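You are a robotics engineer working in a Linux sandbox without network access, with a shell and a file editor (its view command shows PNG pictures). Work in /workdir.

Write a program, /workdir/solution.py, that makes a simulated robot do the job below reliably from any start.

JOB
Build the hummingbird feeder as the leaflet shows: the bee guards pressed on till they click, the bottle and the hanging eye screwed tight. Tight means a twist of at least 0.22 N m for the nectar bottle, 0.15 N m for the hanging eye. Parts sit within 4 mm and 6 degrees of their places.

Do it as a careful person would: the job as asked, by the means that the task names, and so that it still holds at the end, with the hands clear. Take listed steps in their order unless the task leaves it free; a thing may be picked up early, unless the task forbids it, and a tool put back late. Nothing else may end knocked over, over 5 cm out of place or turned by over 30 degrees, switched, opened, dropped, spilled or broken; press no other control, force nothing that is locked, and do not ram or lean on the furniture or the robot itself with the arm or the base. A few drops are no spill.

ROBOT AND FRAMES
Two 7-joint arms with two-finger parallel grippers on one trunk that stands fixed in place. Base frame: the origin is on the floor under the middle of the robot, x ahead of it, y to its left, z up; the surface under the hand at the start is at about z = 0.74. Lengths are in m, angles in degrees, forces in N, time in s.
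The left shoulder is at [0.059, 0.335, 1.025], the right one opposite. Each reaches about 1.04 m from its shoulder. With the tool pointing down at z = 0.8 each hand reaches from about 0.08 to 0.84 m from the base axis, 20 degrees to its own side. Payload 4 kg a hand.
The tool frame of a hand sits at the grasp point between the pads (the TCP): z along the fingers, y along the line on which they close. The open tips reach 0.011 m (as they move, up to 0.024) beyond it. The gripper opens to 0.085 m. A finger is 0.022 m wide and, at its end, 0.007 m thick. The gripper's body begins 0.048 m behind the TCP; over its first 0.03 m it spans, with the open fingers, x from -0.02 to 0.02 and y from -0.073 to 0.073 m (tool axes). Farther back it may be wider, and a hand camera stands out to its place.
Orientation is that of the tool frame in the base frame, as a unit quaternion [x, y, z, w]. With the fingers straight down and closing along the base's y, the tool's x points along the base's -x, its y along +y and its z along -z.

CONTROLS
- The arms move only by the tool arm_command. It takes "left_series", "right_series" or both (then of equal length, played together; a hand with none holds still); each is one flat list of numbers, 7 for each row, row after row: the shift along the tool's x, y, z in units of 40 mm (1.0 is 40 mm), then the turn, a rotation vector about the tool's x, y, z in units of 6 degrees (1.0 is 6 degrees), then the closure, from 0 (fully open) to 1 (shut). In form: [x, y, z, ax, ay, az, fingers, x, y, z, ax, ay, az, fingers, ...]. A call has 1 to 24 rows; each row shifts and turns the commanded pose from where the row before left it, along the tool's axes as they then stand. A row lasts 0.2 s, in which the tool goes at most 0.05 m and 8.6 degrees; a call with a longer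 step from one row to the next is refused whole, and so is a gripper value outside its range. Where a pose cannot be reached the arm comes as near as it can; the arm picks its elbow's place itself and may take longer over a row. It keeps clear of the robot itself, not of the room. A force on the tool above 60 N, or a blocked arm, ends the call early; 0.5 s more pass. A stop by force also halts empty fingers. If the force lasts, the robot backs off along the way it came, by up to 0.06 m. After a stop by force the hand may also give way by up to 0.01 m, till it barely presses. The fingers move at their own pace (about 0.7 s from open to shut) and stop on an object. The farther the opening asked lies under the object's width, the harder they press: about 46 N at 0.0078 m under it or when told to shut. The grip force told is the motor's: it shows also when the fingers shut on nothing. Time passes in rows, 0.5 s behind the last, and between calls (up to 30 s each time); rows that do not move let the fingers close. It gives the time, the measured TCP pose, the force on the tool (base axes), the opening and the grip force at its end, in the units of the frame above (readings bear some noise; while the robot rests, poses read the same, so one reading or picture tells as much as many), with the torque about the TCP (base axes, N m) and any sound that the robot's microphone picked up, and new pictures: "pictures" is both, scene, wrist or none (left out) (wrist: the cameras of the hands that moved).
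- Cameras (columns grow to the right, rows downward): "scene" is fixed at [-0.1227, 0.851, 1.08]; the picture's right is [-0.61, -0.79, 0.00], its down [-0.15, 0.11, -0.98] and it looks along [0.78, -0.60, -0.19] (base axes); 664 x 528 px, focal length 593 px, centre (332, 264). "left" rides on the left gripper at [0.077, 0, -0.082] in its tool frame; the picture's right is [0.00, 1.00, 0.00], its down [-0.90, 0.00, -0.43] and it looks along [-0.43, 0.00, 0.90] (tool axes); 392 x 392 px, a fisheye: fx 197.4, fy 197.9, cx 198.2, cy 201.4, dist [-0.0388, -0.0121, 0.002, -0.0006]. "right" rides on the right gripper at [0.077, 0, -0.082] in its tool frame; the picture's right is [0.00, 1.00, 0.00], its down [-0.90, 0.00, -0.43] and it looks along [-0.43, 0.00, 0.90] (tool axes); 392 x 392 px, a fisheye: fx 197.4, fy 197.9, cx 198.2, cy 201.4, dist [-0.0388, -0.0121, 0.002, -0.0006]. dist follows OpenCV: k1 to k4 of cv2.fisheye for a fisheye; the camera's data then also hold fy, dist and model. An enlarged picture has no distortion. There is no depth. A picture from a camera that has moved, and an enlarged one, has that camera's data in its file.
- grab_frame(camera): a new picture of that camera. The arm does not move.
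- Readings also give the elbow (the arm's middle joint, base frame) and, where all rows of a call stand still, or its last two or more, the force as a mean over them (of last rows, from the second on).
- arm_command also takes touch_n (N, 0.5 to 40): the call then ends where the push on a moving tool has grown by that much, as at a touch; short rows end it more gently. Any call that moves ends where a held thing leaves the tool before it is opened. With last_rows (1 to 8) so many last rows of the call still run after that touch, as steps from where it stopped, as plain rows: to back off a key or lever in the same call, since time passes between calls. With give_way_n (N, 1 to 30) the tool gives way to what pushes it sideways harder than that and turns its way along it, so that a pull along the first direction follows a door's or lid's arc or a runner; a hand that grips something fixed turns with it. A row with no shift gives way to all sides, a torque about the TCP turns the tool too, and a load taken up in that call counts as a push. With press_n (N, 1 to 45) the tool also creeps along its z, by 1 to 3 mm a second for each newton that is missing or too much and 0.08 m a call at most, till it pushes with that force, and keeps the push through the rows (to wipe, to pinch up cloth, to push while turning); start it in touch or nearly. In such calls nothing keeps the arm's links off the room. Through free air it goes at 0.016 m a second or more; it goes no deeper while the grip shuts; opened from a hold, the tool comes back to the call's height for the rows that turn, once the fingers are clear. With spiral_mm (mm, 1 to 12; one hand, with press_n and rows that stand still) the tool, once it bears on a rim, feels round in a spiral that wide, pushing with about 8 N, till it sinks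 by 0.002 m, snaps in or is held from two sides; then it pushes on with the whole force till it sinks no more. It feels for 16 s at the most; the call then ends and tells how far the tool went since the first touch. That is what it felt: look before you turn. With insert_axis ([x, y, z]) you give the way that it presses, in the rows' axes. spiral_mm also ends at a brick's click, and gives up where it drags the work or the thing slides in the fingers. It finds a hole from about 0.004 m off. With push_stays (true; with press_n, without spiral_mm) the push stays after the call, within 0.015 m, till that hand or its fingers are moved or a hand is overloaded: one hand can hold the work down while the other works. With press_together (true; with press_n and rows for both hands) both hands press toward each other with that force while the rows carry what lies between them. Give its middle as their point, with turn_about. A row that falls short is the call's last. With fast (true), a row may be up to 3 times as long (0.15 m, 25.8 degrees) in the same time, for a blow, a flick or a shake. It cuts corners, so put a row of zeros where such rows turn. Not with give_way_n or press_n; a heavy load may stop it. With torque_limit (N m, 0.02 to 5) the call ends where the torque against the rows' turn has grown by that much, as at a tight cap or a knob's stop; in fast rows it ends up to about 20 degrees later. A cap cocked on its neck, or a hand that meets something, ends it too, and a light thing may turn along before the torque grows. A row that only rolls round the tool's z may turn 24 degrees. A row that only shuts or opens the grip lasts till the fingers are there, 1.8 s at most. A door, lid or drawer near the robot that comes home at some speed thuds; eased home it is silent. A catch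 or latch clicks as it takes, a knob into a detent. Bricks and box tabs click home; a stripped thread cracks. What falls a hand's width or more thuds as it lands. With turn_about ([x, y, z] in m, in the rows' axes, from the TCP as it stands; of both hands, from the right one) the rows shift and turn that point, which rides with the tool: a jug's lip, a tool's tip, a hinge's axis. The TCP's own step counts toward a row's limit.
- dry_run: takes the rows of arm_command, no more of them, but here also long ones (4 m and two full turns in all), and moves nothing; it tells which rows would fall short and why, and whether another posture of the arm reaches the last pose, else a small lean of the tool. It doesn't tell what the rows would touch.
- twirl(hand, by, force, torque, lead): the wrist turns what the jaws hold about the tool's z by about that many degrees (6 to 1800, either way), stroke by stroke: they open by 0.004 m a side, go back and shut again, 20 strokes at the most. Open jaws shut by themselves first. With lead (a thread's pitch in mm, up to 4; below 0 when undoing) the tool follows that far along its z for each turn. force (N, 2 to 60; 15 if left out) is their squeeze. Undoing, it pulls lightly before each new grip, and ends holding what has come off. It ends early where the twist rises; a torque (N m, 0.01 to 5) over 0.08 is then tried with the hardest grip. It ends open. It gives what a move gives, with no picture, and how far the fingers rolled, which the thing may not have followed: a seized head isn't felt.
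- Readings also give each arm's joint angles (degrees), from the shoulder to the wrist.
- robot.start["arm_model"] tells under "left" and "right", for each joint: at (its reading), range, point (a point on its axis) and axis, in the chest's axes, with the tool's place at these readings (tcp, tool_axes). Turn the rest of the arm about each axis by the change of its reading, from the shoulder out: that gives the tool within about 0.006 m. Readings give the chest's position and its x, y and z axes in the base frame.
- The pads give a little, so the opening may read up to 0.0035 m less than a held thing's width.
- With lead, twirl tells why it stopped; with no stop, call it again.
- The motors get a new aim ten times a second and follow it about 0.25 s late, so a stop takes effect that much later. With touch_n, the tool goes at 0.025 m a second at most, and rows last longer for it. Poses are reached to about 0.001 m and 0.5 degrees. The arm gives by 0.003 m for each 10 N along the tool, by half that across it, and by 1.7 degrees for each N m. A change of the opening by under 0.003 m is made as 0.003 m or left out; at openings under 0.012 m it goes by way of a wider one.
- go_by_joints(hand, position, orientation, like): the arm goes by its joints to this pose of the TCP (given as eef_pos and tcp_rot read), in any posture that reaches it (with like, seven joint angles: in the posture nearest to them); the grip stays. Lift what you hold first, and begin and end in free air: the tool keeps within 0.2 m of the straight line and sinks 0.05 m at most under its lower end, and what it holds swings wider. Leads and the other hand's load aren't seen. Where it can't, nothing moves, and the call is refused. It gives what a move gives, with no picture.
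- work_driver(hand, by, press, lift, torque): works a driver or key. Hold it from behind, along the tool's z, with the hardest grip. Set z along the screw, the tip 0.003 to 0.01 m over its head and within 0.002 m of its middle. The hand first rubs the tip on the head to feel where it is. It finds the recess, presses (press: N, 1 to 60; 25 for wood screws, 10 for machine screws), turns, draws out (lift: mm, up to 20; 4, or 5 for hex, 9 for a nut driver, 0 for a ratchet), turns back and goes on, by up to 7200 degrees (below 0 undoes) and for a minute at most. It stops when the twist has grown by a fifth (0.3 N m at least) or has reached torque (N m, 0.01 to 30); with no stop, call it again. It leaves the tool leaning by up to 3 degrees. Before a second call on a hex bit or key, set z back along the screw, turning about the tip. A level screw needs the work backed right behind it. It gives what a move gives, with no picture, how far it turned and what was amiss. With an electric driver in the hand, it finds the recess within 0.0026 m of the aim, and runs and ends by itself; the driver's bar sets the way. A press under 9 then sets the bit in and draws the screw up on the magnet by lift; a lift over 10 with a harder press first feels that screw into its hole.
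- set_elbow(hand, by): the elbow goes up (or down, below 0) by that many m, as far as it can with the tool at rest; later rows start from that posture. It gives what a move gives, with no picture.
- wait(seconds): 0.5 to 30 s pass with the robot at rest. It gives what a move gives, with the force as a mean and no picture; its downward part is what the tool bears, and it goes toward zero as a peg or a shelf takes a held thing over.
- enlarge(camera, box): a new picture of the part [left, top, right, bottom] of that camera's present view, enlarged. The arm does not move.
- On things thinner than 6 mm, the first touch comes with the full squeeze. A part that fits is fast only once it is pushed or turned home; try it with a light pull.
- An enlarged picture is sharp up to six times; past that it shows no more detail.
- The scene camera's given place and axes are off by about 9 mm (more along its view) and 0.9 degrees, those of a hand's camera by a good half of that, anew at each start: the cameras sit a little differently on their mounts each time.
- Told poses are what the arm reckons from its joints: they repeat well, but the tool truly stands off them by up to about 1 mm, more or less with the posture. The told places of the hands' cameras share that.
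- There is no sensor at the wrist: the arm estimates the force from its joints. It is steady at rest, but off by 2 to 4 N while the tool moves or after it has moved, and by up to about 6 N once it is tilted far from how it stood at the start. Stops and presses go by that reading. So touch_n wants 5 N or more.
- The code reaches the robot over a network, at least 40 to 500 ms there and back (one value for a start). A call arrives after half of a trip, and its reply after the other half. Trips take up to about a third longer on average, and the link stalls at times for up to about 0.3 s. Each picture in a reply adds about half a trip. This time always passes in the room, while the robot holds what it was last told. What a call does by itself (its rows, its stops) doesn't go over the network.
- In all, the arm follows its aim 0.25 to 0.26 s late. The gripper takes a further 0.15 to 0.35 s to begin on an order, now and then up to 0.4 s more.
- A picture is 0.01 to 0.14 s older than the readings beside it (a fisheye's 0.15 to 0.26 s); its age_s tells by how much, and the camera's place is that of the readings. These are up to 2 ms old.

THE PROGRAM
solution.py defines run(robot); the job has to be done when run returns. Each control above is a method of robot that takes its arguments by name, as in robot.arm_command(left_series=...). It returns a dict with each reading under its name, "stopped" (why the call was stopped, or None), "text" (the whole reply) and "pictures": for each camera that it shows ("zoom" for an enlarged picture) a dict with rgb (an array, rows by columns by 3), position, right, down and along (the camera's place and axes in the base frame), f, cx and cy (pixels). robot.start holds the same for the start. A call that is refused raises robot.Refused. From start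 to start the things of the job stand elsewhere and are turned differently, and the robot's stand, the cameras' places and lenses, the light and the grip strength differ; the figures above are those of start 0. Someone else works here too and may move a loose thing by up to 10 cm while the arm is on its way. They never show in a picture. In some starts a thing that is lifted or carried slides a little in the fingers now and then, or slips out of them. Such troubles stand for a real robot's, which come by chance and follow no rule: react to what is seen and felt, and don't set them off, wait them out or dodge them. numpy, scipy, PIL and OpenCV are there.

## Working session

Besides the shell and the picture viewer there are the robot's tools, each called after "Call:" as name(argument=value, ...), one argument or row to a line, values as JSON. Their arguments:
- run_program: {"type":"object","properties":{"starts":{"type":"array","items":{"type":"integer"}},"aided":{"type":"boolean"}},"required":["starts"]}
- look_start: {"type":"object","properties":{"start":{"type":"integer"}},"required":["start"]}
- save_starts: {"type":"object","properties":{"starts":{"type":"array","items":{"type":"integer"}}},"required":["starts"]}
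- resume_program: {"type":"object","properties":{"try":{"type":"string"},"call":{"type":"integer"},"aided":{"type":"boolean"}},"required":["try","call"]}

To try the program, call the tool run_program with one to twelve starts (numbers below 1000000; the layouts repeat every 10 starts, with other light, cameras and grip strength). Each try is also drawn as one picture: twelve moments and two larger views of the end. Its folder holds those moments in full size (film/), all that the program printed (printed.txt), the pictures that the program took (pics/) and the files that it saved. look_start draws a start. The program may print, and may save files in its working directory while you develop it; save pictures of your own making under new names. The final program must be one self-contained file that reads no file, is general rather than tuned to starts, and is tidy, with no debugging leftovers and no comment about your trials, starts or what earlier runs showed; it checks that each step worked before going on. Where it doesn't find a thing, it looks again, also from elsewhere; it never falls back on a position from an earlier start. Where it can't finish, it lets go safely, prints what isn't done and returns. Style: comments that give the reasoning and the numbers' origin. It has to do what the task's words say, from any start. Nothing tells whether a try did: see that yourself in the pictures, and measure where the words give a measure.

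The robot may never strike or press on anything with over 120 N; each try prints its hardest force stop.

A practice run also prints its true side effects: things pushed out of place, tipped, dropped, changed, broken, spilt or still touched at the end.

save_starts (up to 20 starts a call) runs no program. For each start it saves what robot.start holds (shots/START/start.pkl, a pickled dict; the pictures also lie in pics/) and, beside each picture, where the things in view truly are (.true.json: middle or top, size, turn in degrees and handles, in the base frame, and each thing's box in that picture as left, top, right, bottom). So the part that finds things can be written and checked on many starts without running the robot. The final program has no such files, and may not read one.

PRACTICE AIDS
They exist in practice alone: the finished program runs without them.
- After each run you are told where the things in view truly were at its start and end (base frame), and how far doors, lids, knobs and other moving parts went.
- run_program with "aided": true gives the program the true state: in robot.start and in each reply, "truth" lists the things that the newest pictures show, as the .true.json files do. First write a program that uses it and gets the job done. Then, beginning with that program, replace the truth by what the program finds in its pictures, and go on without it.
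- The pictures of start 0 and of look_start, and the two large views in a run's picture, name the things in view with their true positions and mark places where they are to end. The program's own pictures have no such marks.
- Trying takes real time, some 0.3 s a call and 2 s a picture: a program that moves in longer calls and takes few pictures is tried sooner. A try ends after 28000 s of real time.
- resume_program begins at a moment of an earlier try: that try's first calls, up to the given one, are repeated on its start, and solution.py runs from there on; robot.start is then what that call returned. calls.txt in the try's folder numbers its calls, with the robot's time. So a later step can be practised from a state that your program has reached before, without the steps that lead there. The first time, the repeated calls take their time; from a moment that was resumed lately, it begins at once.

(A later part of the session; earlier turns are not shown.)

```bash
cd /workdir; ls; wc -l src/*; cat src/1_base* src/2_shapes*
```

```text
__pycache__
bak
dev
mont.py
pics
runs
shots
solution.py
src
start0
truth.py
  114 src/1_base.py
  128 src/2_shapes.py
  298 src/3_vision.py
  256 src/4_room.py
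  210 src/5_arm.py
  246 src/6_plan.py
  598 src/7_job.py
 1850 total
"""Builds the hummingbird feeder in the leaflet's order.

The hand cameras find each part by its colour and fit its outline to it. The
part in the fingers and the place it goes to are measured in the same picture,
and every step is checked by eye or by feel before the next one begins.
Lengths are in m and angles in degrees, unless marked as mm.
"""
from contextlib import suppress
from dataclasses import dataclass, field
from functools import cached_property, lru_cache
from itertools import product

import cv2
import numpy as np
from scipy.spatial.transform import Rotation

MM = 1e-3
UP = np.array([0.0, 0.0, 1.0])
FLAT = np.array([1.0, 1.0, 0.0])


class Trouble(Exception):
    """A step did not go as planned; the job looks again and retries it."""


# ---------------------------------------------------------------- geometry

def spin(vector):
    """Rotation matrix of a rotation vector in degrees."""
    return cv2.Rodrigues(np.radians(np.asarray(vector, float)))[0]


def turn_of(R):
    """Rotation vector of a rotation matrix, in degrees."""
    return np.degrees(Rotation.from_matrix(R).as_rotvec())


def level(azimuth):
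    """The level unit vector with that azimuth."""
    return np.array([np.cos(np.radians(azimuth)), np.sin(np.radians(azimuth)), 0.0])


def azimuth(vector):
    return np.degrees(np.arctan2(vector[1], vector[0]))


def nearest(angle, to, period=360):
    """The angle plus that multiple of the period which brings it nearest to another."""
    return to + (angle - to + period / 2) % period - period / 2


def aim(side, tilt=0):
    """Tool axes with the camera towards the azimuth side and the fingers tilted that way from straight down."""
    return spin(UP * side) @ spin((0, -tilt, 0)) @ np.diag([1.0, -1.0, -1.0])


def swing(start, end):
    """The smallest rotation that takes one direction into another, as a rotation vector."""
    pivot = np.cross(start, end)
    sine = np.linalg.norm(pivot)
    return pivot * np.degrees(np.arctan2(sine, start @ end)) / max(sine, 1e-9)


def apart(a, b):
    """Distance as seen from above."""
    return float(np.hypot(a[0] - b[0], a[1] - b[1]))


def ramp(value, low, high):
    return np.clip((value - low) / (high - low), 0, 1)


@dataclass
class Pose:
    p: np.ndarray
    R: np.ndarray = field(default_factory=lambda: np.eye(3))

    def __matmul__(self, other):
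        return Pose(self.p + self.R @ other.p, self.R @ other.R)

    def __add__(self, shift):
        return Pose(self.p + shift, self.R)

    def __call__(self, points):
        return np.asarray(points) @ self.R.T + self.p

    def inverse(self):
        return Pose(-self.R.T @ self.p, self.R.T)

    def nudged(self, step):
        """Shifted by step[:3] and turned about its own origin by step[3:6], both in base axes."""
        return Pose(self.p + step[:3], spin(step[3:6]) @ self.R)

    def turned(self, vector, about):
        """Turned by that rotation vector about a point, both in the base frame."""
        return Pose(about + spin(vector) @ (self.p - about), spin(vector) @ self.R)

    def near(self, other, distance, angle):
        return np.linalg.norm(self.p - other.p) < distance and np.linalg.norm(turn_of(self.R.T @ other.R)) < angle

    @property
    def axis(self):
        return self.R[:, 2]

    @property
    def lean(self):
        """Angle between its z and the vertical."""
        return float(np.degrees(np.arccos(np.clip(self.R[2, 2], -1, 1))))

    @property
    def yaw(self):
        return azimuth(self.R[:, 0])


# ------------------------------------------------------------------ shapes
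# Sizes in mm, measured on close pictures of the parts. A part's frame has its
# origin in the middle of its foot and z along its axis, as it sits on the feeder.

def lathe(profile, at=(0, 0), sides=24):
    """Corners of a convex turned solid; the profile holds (radius, height) pairs."""
    angles = np.arange(sides) * 2 * np.pi / sides
    return np.array([[at[0] + r * np.cos(a), at[1] + r * np.sin(a), z]
                     for r, z in profile for a in angles]) * MM


def hoop(section, sides=32):
    """A ring with that cross-section, cut into convex wedges."""
    rims = lathe(section, sides=sides).reshape(len(section), sides, 3)
    return [np.vstack([rims[:, k - 1], rims[:, k]]) for k in range(sides)]


def box(xs, ys, zs):
    return np.array([[x, y, z] for x in xs for y in ys for z in zs]) * MM


def tube(radius, middle, height):
    """Cross-section of a round tube, for hoop()."""
    return [(middle + radius * np.cos(a), height + radius * np.sin(a)) for a in np.arange(12) * np.pi / 6]


def fives(radius):
    """Five places on a circle, the first one on the x axis."""
    return [radius * level(72 * k)[:2] for k in range(5)]


@dataclass
class Shape:
    solids: dict                                  # colour -> convex solids of that colour
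    creases: list = field(default_factory=list)   # (x, y, z, radius): rims that show only by their shading
    period: float = 0                             # it looks the same after this turn; 0 if it is round

    @cached_property
    def pieces(self):
        return [solid for solids in self.solids.values() for solid in solids]

    @cached_property
    def corners(self):
        return np.vstack(self.pieces)

    @cached_property
    def middle(self):
        heights = self.corners[:, 2] if self.solids else np.array(self.creases)[:, 2] * MM
        return UP * (heights.min() + heights.max()) / 2

    @cached_property
    def radius(self):
        return float(np.linalg.norm(self.corners - self.middle, axis=1).max())

    def resting(self, middle, floor, lean=0, yaw=0):
        """Its pose on a floor of that height, with its middle over that point and its axis leaning towards the yaw."""
        return self.lying_as(spin(UP * yaw) @ spin((0, lean, 0)), middle, floor)

    def lying_as(self, R, middle, floor):
        return Pose((middle - R @ self.middle) * FLAT + UP * (floor - (self.corners @ R[2]).min()), R)


def moved(solid, vector, at=(0, 0, 0)):
    return Pose(np.array(at) * MM, spin(vector))(solid)


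TABLE = 0.74
DECK, DECK_RADIUS, POST_CIRCLE, RING_RADIUS = 0.030, 0.066, 0.046, 0.102

# What the parts go over, with heights counted from the table.
POST = Shape({}, [(0, 0, 54, 3.0), (0, 0, 52.7, 3.9)])
NECK = Shape({}, [(0, 0, 50, 10.9), (0, 0, 50, 8.2)])
STUD = Shape({'yellow': [lathe([(3, 171), (3, 180), (2.4, 181)], sides=16)]})
POSTS = Shape({}, [(*at, 54, 3.0) for at in fives(46)] + NECK.creases, 72)

BASE = Shape({'red': [lathe([(72, 0), (73.9, 4), (73.9, 8)], sides=64), lathe([(13, 30), (13, 50)]),
                      lathe([(66, 8), (66, 26), (65, 29), (62, 30)], sides=64)]
              + [lathe([(4, 30), (4, 54)], at, 12) for at in fives(46)]},
             POSTS.creases, 72)
RING = Shape({'green': [lathe([(72.7, 0), (72.7, 14)], sides=48)] + hoop(tube(3.8, 97.8, 8), 40)
              + [moved(box((70, 97), (-4, 4), (4, 10)), UP * 72 * k) for k in range(5)]}, period=72)
GASKET = Shape({'black': hoop([(13.8, 0), (19.9, 0), (19.9, 6), (13.8, 6)])})
FLOWER = Shape({'white': [lathe([(9.6, 0), (9.6, 10)]), lathe([(15.4, 10.2), (12, 14)], sides=40)]
                + [lathe([(8.7, 11.15), (8.7, 14)], at) for at in fives(7.57)]}, [(0, 0, 14, 4.4)], 72)
DOME = lathe([(7.6, 0), (7.6, 10.3), (7.1, 12), (4.3, 14), (1.5, 15)])
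GUARD = Shape({'yellow': [DOME], 'shade': [DOME]})   # its glossy rim loses its colour, but not its edge
CAP = Shape({'red': [lathe([(18.8, 115)], sides=32)]})   # all that shows clearly of a standing bottle
COLLAR = lathe([(22, 0), (22, 15.8)])
BOTTLE = Shape({'red': [COLLAR],
                'clear': [COLLAR, lathe([(12.7, 15.8), (29, 43.6), (29, 107.6), (27, 112), (20.5, 115)], sides=32)],
                'yellow': [lathe([(3, 115), (3, 145)], sides=12)]})
MOAT = Shape({'red': [lathe([(25, 0), (26.8, 20)], sides=40)]}, [(0, 0, 20, 23.65), (0, 0, 20, 7.95), (0, 0, 20, 3.6)])
NUT = lathe([(10.6, 0), (10.6, 9.3), (3, 14.6)])
EYE = Shape({'yellow': [NUT] + [moved(wedge, (0, 90, 0), (0, 0, 28)) for wedge in hoop(tube(2.6, 12.35, 0), 24)],
             'shade': [NUT]}, period=180)


def fingertip(opening):
    """How far the tips stand beyond the TCP; the fingers swing on links 57 mm long."""
    return np.sqrt(0.05715 ** 2 - (min(opening, 0.086) / 2 - 0.0049) ** 2) - 0.0326


def hand_boxes(opening):
    """The fingers, their links and the palm at that opening, as (x, y, z) ranges in mm in the tool's frame."""
    y, z = opening / 2 / MM, fingertip(opening) / MM
    finger = [((-11, 11), (y + 0.5, y + 7.5), (z - 38, z)),
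              ((-13.5, 13.5), (y + 7, y + 14), (z - 40, z - 13)),
              ((-19.5, 19.5), (y + 2, y + 31), (-50, z - 38))]
    wide = 64 + y / 4.7
    return (finger + [(xs, (-ys[1], -ys[0]), zs) for xs, ys, zs in finger]
            + [((-20, 20), (-wide, wide), (-95, -48)), ((-37, 37), (-43, 43), (-145, -78))])


# Out of the camera's sight: the camera with its bracket, the plug opposite, and the wrist.
WRIST_BOXES = [((55, 99), (-22, 22), (-110, -66)), ((-66, -30), (-25, 25), (-140, -85)),
               ((30, 87), (-45, 45), (-185, -110)), ((-48, 48), (-48, 48), (-340, -145))]


@lru_cache
def hand_points(opening_mm):
    """Points about 8 mm apart on the surface of the hand and wrist, in the tool's frame."""
    clouds = []
    for ranges in hand_boxes(opening_mm * MM) + WRIST_BOXES:
        grid = np.stack(np.meshgrid(*[np.linspace(a, b, 2 + int((b - a) / 9)) for a, b in ranges]), -1).reshape(-1, 3)
        clouds.append(grid[np.any((grid == grid.min(axis=0)) | (grid == grid.max(axis=0)), axis=1)])
    return np.vstack(clouds) * MM
```

```bash
cd /workdir; cat src/3_vision*
```

```text
# ------------------------------------------------------------------ vision

class View:
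    """One picture of a hand camera, with the camera's corrected place."""

    def __init__(self, picture, tool, opening, mount):
        self.picture, self.tool, self.opening = picture, tool, opening
        self.size = np.array(picture['rgb'].shape[1::-1])
        self.focal = np.array([picture['f'], picture.get('fy', picture['f'])])
        self.middle = np.array([picture['cx'], picture['cy']])
        self.lens = picture['dist'] if picture.get('model') == 'fisheye' else None
        self.mount(mount)
        self.smooth = cv2.GaussianBlur(picture['rgb'].astype(np.float32), (0, 0), 0.8)
        # Ratios of the channels hardly change in the hand's shadow. The 4 keeps noise in the dark small.
        log = np.log(self.smooth + 4)
        self.redness = log[..., 0] - log[..., 1]
        self.yellowness = log[..., 1] - log[..., 2]
        self.tints = {}

    def mount(self, error):
        """Corrects the told place of the camera by a shift and a turn in the tool's axes."""
        told = np.array([self.picture[name] for name in ('right', 'down', 'along')])
        self.eye = self.picture['position'] + self.tool.R @ error[:3]
        self.axes = told @ spin(self.tool.R @ error[3:]).T

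    @cached_property
    def hidden(self):
        """Mask of what the hand covers, and of the dark corners round a fisheye picture."""
        mask = self.paint([box(*ranges) for ranges in hand_boxes(self.opening)], self.tool, 1)
        if self.lens is not None:
            columns, rows = np.meshgrid(*map(np.arange, self.size))
            mask[np.hypot(columns - self.middle[0], rows - self.middle[1]) > 1.03 * self.focal[0]] = 1
        return mask

    def project(self, points):
        d = (np.asarray(points) - self.eye) @ self.axes.T
        if self.lens is None:
            return d[..., :2] / np.maximum(d[..., 2:], 0.005) * self.focal + self.middle
        side = np.linalg.norm(d[..., :2], axis=-1, keepdims=True) + 1e-12
        angle = np.arctan2(side, d[..., 2:])
        bent = angle * np.polyval([*self.lens[::-1], 1], angle ** 2)
        return d[..., :2] / side * bent * self.focal + self.middle

    def meet(self, pixel, height):
        """Where the ray through that pixel reaches that height."""
        flat = (np.asarray(pixel, float) - self.middle) / self.focal
        if self.lens is not None:
            flat = cv2.fisheye.undistortPoints(flat.reshape(1, 1, 2), np.eye(3), np.array(self.lens))[0, 0]
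        ray = flat @ self.axes[:2] + self.axes[2]
        return self.eye + ray * (height - self.eye[2]) / min(ray[2], -1e-3)

    def scale(self, point):
        """Pixels per metre at that point."""
        step = self.project([point, point + self.axes[0] * MM, point + self.axes[1] * MM])
        return float(np.linalg.norm(step[1:] - step[0], axis=1).mean() / MM)

    def tint(self, colour):
        """How well each pixel fits that colour: about 0 on wood, about 1 on the part."""
        if colour not in self.tints:
            # (redness, yellowness): wood (0.21, 0.48), white (0.05, 0.1), red (over 0.8, 0.05),
            # yellow and brass (0.3, over 1), green (under -0.2, 0.4), the bottle's wall (0.3, 0.15).
            a, b, rgb = self.redness, self.yellowness, self.smooth
            tint = {
                'red': lambda: (a - 0.4 * b - 0.15) / 0.5,
                'yellow': lambda: (b + 1.5 * np.minimum(a, 0) - 0.58) / 0.5,
                'green': lambda: (0.15 - a) / 0.35,
                'white': lambda: (0.44 - np.hypot(a - 0.05, b - 0.08)) / 0.3 * ramp(rgb[..., 2], 25, 45),
                'black': lambda: np.log(100 / (rgb[..., 0] + 8)) / 0.7,
                'clear': lambda: (0.42 - b) / 0.2,
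                'wood': lambda: (0.24 - np.hypot(a - 0.22, (b - 0.52) * 0.8)) / 0.1,
                'shade': lambda: np.log(rgb @ [0.5, 1, 1] + 50) / 0.1,
            }[colour]().astype(np.float32)
            self.tints[colour] = tint if colour in ('shade', 'black') else np.clip(tint, -0.2, 1.6)
        return self.tints[colour]

    def patches(self, colour):
        """Masks of the connected patches that are clearly of that colour."""
        a, b = self.redness, self.yellowness
        mask = {
            'red': lambda: self.tint('red') > 0.7,
            'yellow': lambda: self.tint('yellow') > 0.5,
            'green': lambda: (a < -0.02) & (b > 0.25),
            'white': lambda: (self.tint('white') > 0.85) & (a < 0.15) & (self.smooth[..., 0] > 60),
            'black': lambda: (self.tint('black') > 0.6) & (np.abs(a) < 0.25) & (b < 0.36),
            'clear': lambda: (b < 0.3) & (a > 0.14) & (a < 0.7),
        }[colour]() & (self.hidden == 0)
        mask = mask.astype(np.uint8)
        if colour == 'clear':   # the blurred rim of every red thing has this colour too
            mask = cv2.morphologyEx(mask, cv2.MORPH_OPEN, np.ones((4, 4), np.uint8))
        count, labels, stats, _ = cv2.connectedComponentsWithStats(cv2.dilate(mask, np.ones((3, 3), np.uint8)))
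        return [(labels == k) & (mask > 0) for k in range(1, count) if stats[k, cv2.CC_STAT_AREA] >= 45]

    def paint(self, solids, pose, grow=0):
        """Mask of the solids at that pose, grown by so many pixels."""
        mask = np.zeros(self.size[::-1], np.uint8)
        for solid in solids:
            hull = cv2.convexHull(np.clip(self.project(pose(solid)) * 16, -1e5, 1e5).astype(np.int32))
            cv2.fillConvexPoly(mask, hull, 1, shift=4)
        return cv2.dilate(mask, np.ones((2 * grow + 1,) * 2, np.uint8)) if grow else mask

    def hide(self, shape, pose):
        """Leaves a part in the fingers out of all later searches in this picture."""
        own = np.any([self.tint(colour) > 0.3 for colour in shape.solids], axis=0)
        self.hidden |= cv2.dilate(self.paint(shape.pieces, pose, 3) & own, np.ones((5, 5), np.uint8))

    def sees(self, pixels):
        """Whether these pixels lie in the picture and are not hidden by the hand."""
        inside = np.all((pixels > 2) & (pixels < self.size - 3), axis=-1)
        return inside & (pick(self.hidden, pixels) == 0)


def pick(image, pixels):
    """The image's values at the nearest pixels."""
    column = np.clip(np.rint(pixels[..., 0]).astype(int), 0, image.shape[1] - 1)
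    row = np.clip(np.rint(pixels[..., 1]).astype(int), 0, image.shape[0] - 1)
    return image[row, column]


@dataclass
class Contour:
    colour: str
    points: np.ndarray     # in the part's frame
    pixels: np.ndarray
    normals: np.ndarray    # in the picture, pointing out of the part

    def __getitem__(self, keep):
        return Contour(self.colour, self.points[keep], self.pixels[keep], self.normals[keep])


def outline(view, shape, pose, spacing=4.0):
    """The visible silhouette of each colour of the shape, and its creases, as points about so many pixels apart."""
    groups = [(colour, solids, True) for colour, solids in shape.solids.items()]
    if shape.creases:
        groups.append(('shade', [lathe([(r, z)], (x, y), 32) for x, y, z, r in shape.creases], False))
    contours = []
    for colour, solids, merge in groups:
        ends = []
        for solid in solids:
            order = cv2.convexHull(view.project(pose(solid)).astype(np.float32), returnPoints=False)[:, 0]
            ends.append(np.stack([solid[order], solid[np.roll(order, -1)]], axis=1))
        ends = np.concatenate(ends)
        sides = np.diff(view.project(pose(ends)), axis=1)[:, 0]
        length = np.clip(np.linalg.norm(sides, axis=1), 1e-6, 500)
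        run = np.cumsum(length)
        along = np.arange(spacing / 2, run[-1], spacing)
        side = np.searchsorted(run, along)
        share = ((run[side] - along) / length[side])[:, None]
        points = ends[side, 0] * share + ends[side, 1] * (1 - share)
        normals = sides[side, ::-1] * [1, -1] / length[side, None]
        contour = Contour(colour, points, view.project(pose(points)), normals)
        keep = view.sees(contour.pixels)
        if merge and len(solids) > 1:
            keep &= pick(view.paint(solids, pose), contour.pixels + 1.6 * normals) == 0
        if keep.any():
            contours.append(contour[keep])
    return contours


def drop(view, contour, pixels, gap):
    """How clearly the contour's colour ends at these pixels, from 0 to 1; a crease counts either way round."""
    tint, step = view.tint(contour.colour), gap * contour.normals[:, None]
    change = pick(tint, pixels - step) - pick(tint, pixels + step)
    return np.clip(np.abs(change) if contour.colour == 'shade' else change, 0, 1)


def slide(view, contours, reach):
    """The shift in the picture, up to so many pixels, at which the contours fit best, and how well."""
    every = max(1, sum(len(c.pixels) for c in contours) // 150)
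    thin = [c[::every] for c in contours]
    shift = np.zeros(2)
    while True:   # from coarse to fine
        gap = max(1.2, reach / 10)
        steps = np.arange(-int(reach / gap), int(reach / gap) + 1) * gap
        shifts = np.stack(np.meshgrid(steps, steps), axis=-1).reshape(-1, 2)
        score = np.concatenate([drop(view, c, c.pixels[:, None] + shift + shifts, max(gap, 1.5)) for c in thin]).mean(0)
        best = np.argmax(score - 0.02 * np.linalg.norm(shifts, axis=1) / max(reach, 1))
        shift, reach = shift + shifts[best], 2 * gap
        if gap < 1.6:
            return shift, score[best]


def find_edges(view, contour, reach):
    """For each contour point: how far along its normal the nearest clear edge lies, and how clear it is."""
    steps = np.arange(-np.ceil(reach) - 2, np.ceil(reach) + 3)
    where = (contour.pixels[:, None] + steps[:, None] * contour.normals[:, None]).astype(np.float32)
    profile = cv2.remap(view.tint(contour.colour), where[..., 0], where[..., 1], cv2.INTER_LINEAR,
                        borderMode=cv2.BORDER_REPLICATE)
    fall, steps = profile[:, :-2] - profile[:, 2:], steps[1:-1]
    if contour.colour == 'shade':
        fall = np.abs(fall)
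    peak = (fall[:, 1:-1] >= fall[:, :-2]) & (fall[:, 1:-1] >= fall[:, 2:])
    merit = peak * np.sqrt(np.maximum(fall[:, 1:-1], 0)) * np.exp(-0.5 * (steps[1:-1] / reach) ** 2)
    best = 1 + np.argmax(merit, axis=1)
    left, top, right = (fall[np.arange(len(fall)), best + k] for k in (-1, 0, 1))
    offset = steps[best] + np.clip(0.5 * (right - left) / np.maximum(2 * top - left - right, 1e-3), -1, 1)
    return offset, ramp(top, 0.12, 0.45) * (top >= np.maximum(left, right))


@dataclass
class Edges:
    """Edges found in one view, with the points of the shape that they belong to."""
    view: View
    points: np.ndarray
    pixels: np.ndarray
    normals: np.ndarray
    weight: np.ndarray

    def miss(self, pose):
        """Pixels by which each edge lies outside the shape at that pose."""
        return np.sum((self.pixels - self.view.project(pose(self.points))) * self.normals, axis=1)


def gather(view, contours, found):
    """Joins the contours with the (offset, weight) found for each."""
    return Edges(view, np.concatenate([c.points for c in contours]),
                 np.concatenate([c.pixels + offset[:, None] * c.normals for c, (offset, _) in zip(contours, found)]),
                 np.concatenate([c.normals for c in contours]), np.concatenate([weight for _, weight in found]))


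def settle(miss, weight, spread, start, tolerance):
    """Robust least squares: the values near zero, within their spreads, for which miss(values) is least.

    Neighbouring edge points err together, so all of them count as 25 readings good to half a pixel.
    """
    values, free = np.array(start, float), np.flatnonzero(spread)
    base = miss(values)
    slopes = np.stack([(miss(values + 0.01 * spread * (np.arange(len(spread)) == k)) - base) / 0.01
                       for k in free], axis=1)
    change = np.zeros(len(free))
    for round_ in range(5):
        left = base + slopes @ change
        trust = weight / (1 + (left / (tolerance * (3 if round_ < 2 else 1))) ** 2) ** 2 * 100 / len(weight)
        change = np.linalg.solve(slopes.T @ (slopes * trust[:, None]) + np.eye(len(free)),
                                 -slopes.T @ (base * trust) - values[free] / spread[free])
    values[free] += change * spread[free]
    return values


@dataclass
class Fit:
    pose: Pose
    support: float = 0.0   # share of the visible outline on which an edge was found
    seen: int = 0          # points of the outline that are in view
    edges: Edges = None


def fit(view, shape, guess, reach, turns=(0,), spread=None):
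    """Fits the shape to the picture, up to reach from the guess and trying these turns about the vertical.

    spread tells how freely it may shift and turn (base axes). By default it keeps its height and lean.
    """
    if spread is None:
        spread = [0.02, 0.02, 0, 0, 0, 15 if shape.period or guess.lean > 20 else 0]
    spread = np.append(spread, 0.7)   # last: pixels by which blur fattens the whole outline
    scale = view.scale(guess(shape.middle))
    tried = []
    for turn in turns:
        pose = guess.turned(UP * turn, guess(shape.middle))
        contours = outline(view, shape, pose, 6.0)
        if contours:
            tried.append((*slide(view, contours, reach * scale), pose, contours))
    if not tried:
        return Fit(guess)
    shift, _, start, contours = max(tried, key=lambda entry: entry[1])
    edges = gather(view, contours, [(c.normals @ shift, np.ones(len(c.pixels))) for c in contours])
    values = np.zeros(7)
    # A part that may turn can be off by some degrees yet, which moves its far ends most.
    first = 2.5 + (0.07 * np.ptp(edges.pixels, axis=0).max() / 2 if spread[3:6].any() else 0)
    for search in (None, first, (first + 2) / 2, 2.0):
        if search:
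            contours = outline(view, shape, start.nudged(values))
            if not contours:
                return Fit(guess)
            edges = gather(view, contours, [find_edges(view, c, search) for c in contours])
        values = settle(lambda v: edges.miss(start.nudged(v)) - v[6], edges.weight, spread, values,
                        search / 2 if search else 100)
    pose = start.nudged(values)
    close = np.abs(edges.miss(pose) - values[6]) < max(1.2, 0.35 * MM * scale)
    return Fit(pose, float(np.mean(close * edges.weight)), len(close), edges)


def calibrate(sightings, pose, mount):
    """The camera's mount error and the part's pose that explain the edges in all views of one upright part."""
    # The mounts are off by some 5 mm and half a degree; the part stands on the table.
    spread = np.array([0.006] * 3 + [0.7] * 3 + [0.02, 0.02, 0, 0, 0, 10, 0.7])

    def miss(values):
        for edges in sightings:
            edges.view.mount(values[:6])
        return np.concatenate([edges.miss(pose.nudged(values[6:12])) - values[12] for edges in sightings])

    weight = np.concatenate([edges.weight for edges in sightings]) * len(sightings)
    values = np.append(mount, np.zeros(7))
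    for tolerance in (100, 3, 1):
        values = settle(miss, weight, spread, values, tolerance)
    return values[:6], pose.nudged(values[6:12]), float(np.median(np.abs(miss(values))))
```

```bash
cd /workdir; cat src/4_room*
```

```text
# ------------------------------------------------------ parts on the table

@dataclass(frozen=True)
class Grip:
    """One way to hold a part, in mm."""
    at: float           # height on the part's axis at which the pads bear
    depth: float        # how far under that point their lowest corner goes
    width: float        # the opening on the part
    wide: float         # the opening that goes round it
    tight: float        # the opening asked to hold it
    aside: float = 0    # a ring is taken by its wall, this far from its axis
    first: float = 0    # the camera stands at this angle to the part's x ...
    step: float = 15    # ... plus a multiple of this
    tilts: tuple = (28, 36, 20, 10, 0)   # best first: at 28 the camera looks straight down on the part's place
    banks: tuple = (0,)   # the hand may lean this far sideways round a lying part, to reach farther


@dataclass(frozen=True)
class Fitting:
    """How a part goes on the feeder, in mm; the heights are those of its foot over the table."""
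    spigot: Shape       # what it goes over
    top: float          # the top of that
    entered: float      # under this height it has gone over it, and does not stand on its rim
    seat: float
    clear: float        # it is measured at this height ...
    short: float        # ... and this far short of its place, so that the camera sees both
    release: float      # the opening that lets go of it without touching its neighbours
    pace: float = 4     # it is lowered by this much a row; a narrow hole wants time to centre it


@dataclass(eq=False)
class Kind:
    name: str
    shape: Shape
    colour: str         # the patch of colour by which it is found
    count: int
    leans: tuple        # the leans at which it comes to rest, the likeliest first
    fitting: Fitting = None
    upright: Grip = None
    lying: tuple = ()     # best first
    anchor: Grip = None   # holds the whole feeder by it, from the side

    def face(self, pose):
        """What can be seen of it from above at that pose."""
        return CAP if self.shape is BOTTLE and pose.lean < 20 else self.shape


# Hollow plastic and rubber are squeezed by 2 to 3 mm, solid parts as hard as the hand can.
BASE_KIND = Kind('feeder base', BASE, 'red', 1, (0,), anchor=Grip(46, 5, 26, 34, 20, tilts=(20, 10, 28, 36)))
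RING_KIND = Kind('perch ring', RING, 'green', 1, (0,), Fitting(POSTS, 30, 12, 8, 62, 0, 20),
                 Grip(8, 5, 7.6, 22, 0, 97.8, 18, 36, (0, 10, 20, 28)))
GASKET_KIND = Kind('gasket', GASKET, 'black', 1, (0,), Fitting(NECK, 50, 56, 30, 64, 30, 18),
                   Grip(6, 4.8, 10.5, 20, 4.5, 13.9, tilts=(0, 10)))
FLOWER_KIND = Kind('flower', FLOWER, 'white', 5, (0, 180, 60), Fitting(POST, 54, 34, 30, 63, 22, 38),
                   Grip(12, 8, 31, 45, 28, 0, 18, 36), (Grip(12, 8, 31, 45, 28),))
GUARD_KIND = Kind('bee guard', GUARD, 'yellow', 5, (0, 90, 155), Fitting(POST, 54, 48.5, 44.5, 63, 22, 25, 2.5),
                  Grip(9, 6.3, 15.2, 30, 0), (Grip(11, 6.5, 15.2, 30, 0),),
                  Grip(6.2, 4.2, 15.2, 28, 0, tilts=(70, 60)))
BOTTLE_KIND = Kind('nectar bottle', BOTTLE, 'clear', 1, (90, 0), Fitting(NECK, 50, 46, 36, 70, 50, 72),
                   Grip(100, 10, 58, 78, 0, tilts=(0,)),
                   (Grip(80, 17, 58, 80, 0), Grip(80, 9, 58, 74, 0, banks=(0, 20, -20))),
                   Grip(48, 4.4, 58, 78, 0, tilts=(80, 70, 60)))
MOAT_KIND = Kind('ant moat', MOAT, 'red', 1, (0, 180, 85), Fitting(STUD, 181, 155, 151, 190, 40, 70),
                 Grip(15, 10, 53, 70, 50), (Grip(13, 10, 53, 70, 50),))
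EYE_KIND = Kind('hanging eye', EYE, 'yellow', 1, (105, 0), Fitting(STUD, 181, 177, 171, 190, 20, 42, 2.5),
                Grip(28, 10, 5.2, 24, 0, 0, 90, 180, (0,)),
                (Grip(28, 4.1, 29.9, 48, 26), Grip(4.6, 2, 21.2, 29, 0, banks=(22, -22))))
KINDS = [BOTTLE_KIND, BASE_KIND, RING_KIND, MOAT_KIND, EYE_KIND, GUARD_KIND, FLOWER_KIND, GASKET_KIND]


@dataclass(eq=False)
class Part:
    kind: Kind
    pose: Pose
    sharpness: float = 0   # pixels per metre in the picture that gave its pose
    seat: Pose = None      # its pose on the base, once it is there
    wound: float = 0       # how far it has been screwed on
    done: bool = False     # checked, and clicked or tight if it has to be

    @property
    def middle(self):
        return self.pose(self.kind.shape.middle)

    @property
    def points(self):
        return self.pose(self.kind.shape.corners)

    @property
    def floor(self):
        return self.points[:, 2].min()


def identify(view, kind, pixel, floor, reach, best=Fit(None)):
    """Fits that kind of part round that pixel, in whichever of its resting poses suits best."""
    shape = kind.shape
    for lean in kind.leans:
        if best.support > 0.75:
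            break
        guess = shape.resting(view.meet(pixel, shape.resting(UP, floor, lean)(shape.middle)[2]), floor, lean)
        if lean % 180:
            turns = np.arange(0, 360, 15)
        else:
            turns = np.arange(-0.5, 0.5, 1 / 12) * shape.period if shape.period else (0,)
        found = fit(view, kind.face(guess), guess, reach, turns)
        if found.support > best.support + 0.08:   # an unlikelier pose has to be clearly better
            best = found
    return best


class Room:
    """The table as the cameras saw it: its top, the leaflet and the parts."""
    CELL, CORNER, CELLS = 0.0025, np.array([0.25, -0.7]), np.array([380, 660])

    def __init__(self):
        self.forget()

    def forget(self):
        self.parts = []
        self.wood = np.zeros(self.CELLS // 4, bool)
        self.paper = np.zeros(self.CELLS // 4, bool)
        self.top = np.zeros(self.CELLS, np.uint8)
        self.fixed = np.full(self.CELLS, TABLE, np.float32)

    def loose(self, kind=None):
        return [part for part in self.parts if part.seat is None and kind in (None, part.kind)]

    def mounted(self, *kinds):
        return [part for part in self.parts if part.seat is not None and part.kind in kinds]

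    def one(self, kind):
        """The best-seen part of that kind, if there is any."""
        found = [part for part in self.parts if part.kind is kind]
        return max(found, key=lambda part: (part.seat is not None, part.sharpness), default=None)

    def cells(self, points):
        index = np.clip(((points[..., :2] - self.CORNER) / self.CELL).astype(int), 0, self.CELLS - 1)
        return index[..., 0], index[..., 1]

    def grid(self, every):
        """The middles of squares that many cells wide, on the table."""
        xs, ys = (self.CORNER[k] + self.CELL * every * (np.arange(self.CELLS[k] // every) + 0.5) for k in (0, 1))
        return np.stack(np.meshgrid(xs, ys, [TABLE], indexing='ij'), axis=-1)[:, :, 0]

    def chart(self, view):
        """Adds a view from high up to the map of the table top and the leaflet."""
        pixels = view.project(self.grid(4))
        seen = view.sees(pixels)
        self.wood |= seen & (pick(view.tint('wood'), pixels) > 0.5)
        self.paper |= seen & (pick(view.tint('white'), pixels) > 0.7) & (pick(view.smooth[..., 1], pixels) > 100)
        solid = cv2.morphologyEx(self.wood.astype(np.uint8), cv2.MORPH_OPEN, np.ones((3, 3), np.uint8))
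        top = np.zeros_like(solid)
        if solid.any():
            cv2.fillConvexPoly(top, cv2.convexHull(cv2.findNonZero(solid)), 1)
        # The leaflet is the one white thing wider than 19 cm. It is 0.26 m high and leans back at 60 to 65 degrees.
        paper = cv2.morphologyEx((self.paper & ~self.wood).astype(np.uint8), cv2.MORPH_CLOSE, np.ones((3, 3), np.uint8))
        paper = np.maximum.accumulate(cv2.morphologyEx(paper & top, cv2.MORPH_OPEN, np.ones((3, 19), np.uint8)), axis=0)
        height = np.minimum(2.2 * 4 * self.CELL * np.cumsum(paper, axis=0), 0.28)
        self.fixed = (TABLE + np.kron(height, np.ones((4, 4)))).astype(np.float32)
        self.top = np.kron(top, np.ones((4, 4), np.uint8))

    def relief(self, margin, parts):
        """Height of the leaflet and of these parts over each cell, spread sideways by the margin."""
        heights = self.fixed.copy()
        solids = [part.pose(solid) for part in parts for solid in part.kind.shape.pieces]
        for solid in sorted(solids, key=lambda corners: corners[:, 2].max()):
            hull = cv2.convexHull(((solid[:, 1::-1] - self.CORNER[::-1]) / self.CELL * 8 - 4).astype(np.int32))
            cv2.fillConvexPoly(heights, hull, float(solid[:, 2].max()) + 2 * MM, shift=3)
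        width = 2 * int(round(margin / self.CELL)) + 1
        return cv2.dilate(heights, cv2.getStructuringElement(cv2.MORPH_ELLIPSE, (width, width)))

    def headroom(self, relief, points):
        """How far the points stay above the relief."""
        return float((points[:, 2] - relief[self.cells(points)]).min())

    def others(self, *parts):
        return [part for part in self.parts if part not in parts]

    def move_base(self, pose):
        self.one(BASE_KIND).pose = pose
        for part in self.parts:
            if part.seat is not None:
                part.pose = pose @ part.seat

    def notice(self, view, held=None):
        """Brings the list of loose parts up to date from that view."""
        wood = view.tint('wood') > 0.5
        bare = wood & (view.tint('black') < 0)
        for part in self.loose():
            scale = view.scale(part.middle)
            if part is not held and scale > 600 and view.sees(view.project(part.points)).all():
                if bare[view.paint(part.kind.shape.pieces, part.pose, int(0.006 * scale)) > 0].mean() > 0.96:
                    self.parts.remove(part)   # it is no longer where it was
        for colour in dict.fromkeys(kind.colour for kind in KINDS):
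            for patch in view.patches(colour):
                if not self.explains(view, patch, colour, held):
                    self.add(self.recognise(view, patch, colour, wood), held)

    def explains(self, view, patch, colour, held):
        """Whether a known part covers the patch, and another look at it would tell nothing new."""
        pixel = np.argwhere(patch).mean(axis=0)[::-1]
        for part in self.parts:
            scale, shape = view.scale(part.middle), part.kind.shape
            if np.linalg.norm(view.project(part.middle) - pixel) > 1.5 * shape.radius * scale:
                continue
            sharper = part.kind.colour == colour and part.seat is None and scale > 1.4 * part.sharpness
            if (part is held or not sharper) and (colour in shape.solids or part.kind is BOTTLE_KIND):
                if view.paint(shape.pieces, part.pose, 1 + int(3 * MM * scale))[patch].mean() > 0.85:
                    return True
        return False

    def recognise(self, view, patch, colour, wood):
        """The part that shows as that patch, if any."""
        hull = cv2.convexHull(cv2.findNonZero(patch.astype(np.uint8)))
        filled = cv2.fillConvexPoly(np.zeros(patch.shape, np.uint8), hull, 1)
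        pixel = np.argwhere(filled).mean(axis=0)[::-1]
        base, floor = self.one(BASE_KIND), TABLE
        if base and colour in ('white', 'yellow', 'black'):
            if apart(view.meet(pixel, TABLE + DECK + 0.006), base.pose.p) < DECK_RADIUS:
                floor += DECK
        place = view.meet(pixel, floor + 0.01)
        scale = view.scale(place)
        # Wood round the patch tells a part from its picture on the leaflet and from things on the floor.
        border = (cv2.dilate(filled, np.ones((11, 11), np.uint8)) > filled) & (view.hidden == 0)
        if floor == TABLE and (not border.any() or wood[border].mean() < 0.25 or self.fixed[self.cells(place)] > 0.8):
            return None
        best, best_score = None, 0.33
        for kind in KINDS:
            # Under 14 pixels across, a guard cannot be told from the eye's nut.
            if kind.colour != colour or 2 * kind.shape.radius * scale < 14 or scale < 280:
                continue
            nominal = view.paint(kind.shape.pieces, kind.shape.resting(place, floor, kind.leans[0])).sum()
            if not 0.4 < filled.sum() / max(nominal, 1) < 2.6:
                continue
            found = identify(view, kind, pixel, floor, 0.3 * kind.shape.radius + 0.002)
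            if found.pose and view.sees(view.project(found.pose(kind.shape.corners))).mean() > 0.7:
                covered = view.paint(kind.shape.pieces, found.pose, 1)[patch].mean()
                coloured = np.mean(view.tint(colour)[view.paint(kind.shape.solids[colour], found.pose) > 0] > 0.35)
                score = found.support * covered ** 2 * min(1, coloured / 0.7) ** 2
                if score > best_score:
                    best, best_score = Part(kind, found.pose, scale), score
        return best

    def add(self, new, held):
        """Enters a sighting, as the part that was known at that place if there is one."""
        if new is None or len(self.mounted(new.kind)) == new.kind.count:
            return
        for part in self.parts:
            near = max(0.015, 0.6 * new.kind.shape.radius)
            if part.kind is new.kind and apart(part.middle, new.middle) < near:
                better = new.sharpness > 0.7 * part.sharpness or apart(part.middle, new.middle) > 0.008
                if better and part.seat is None and part is not held:
                    part.pose, part.sharpness = new.pose, new.sharpness
                return
        self.parts.append(new)
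```

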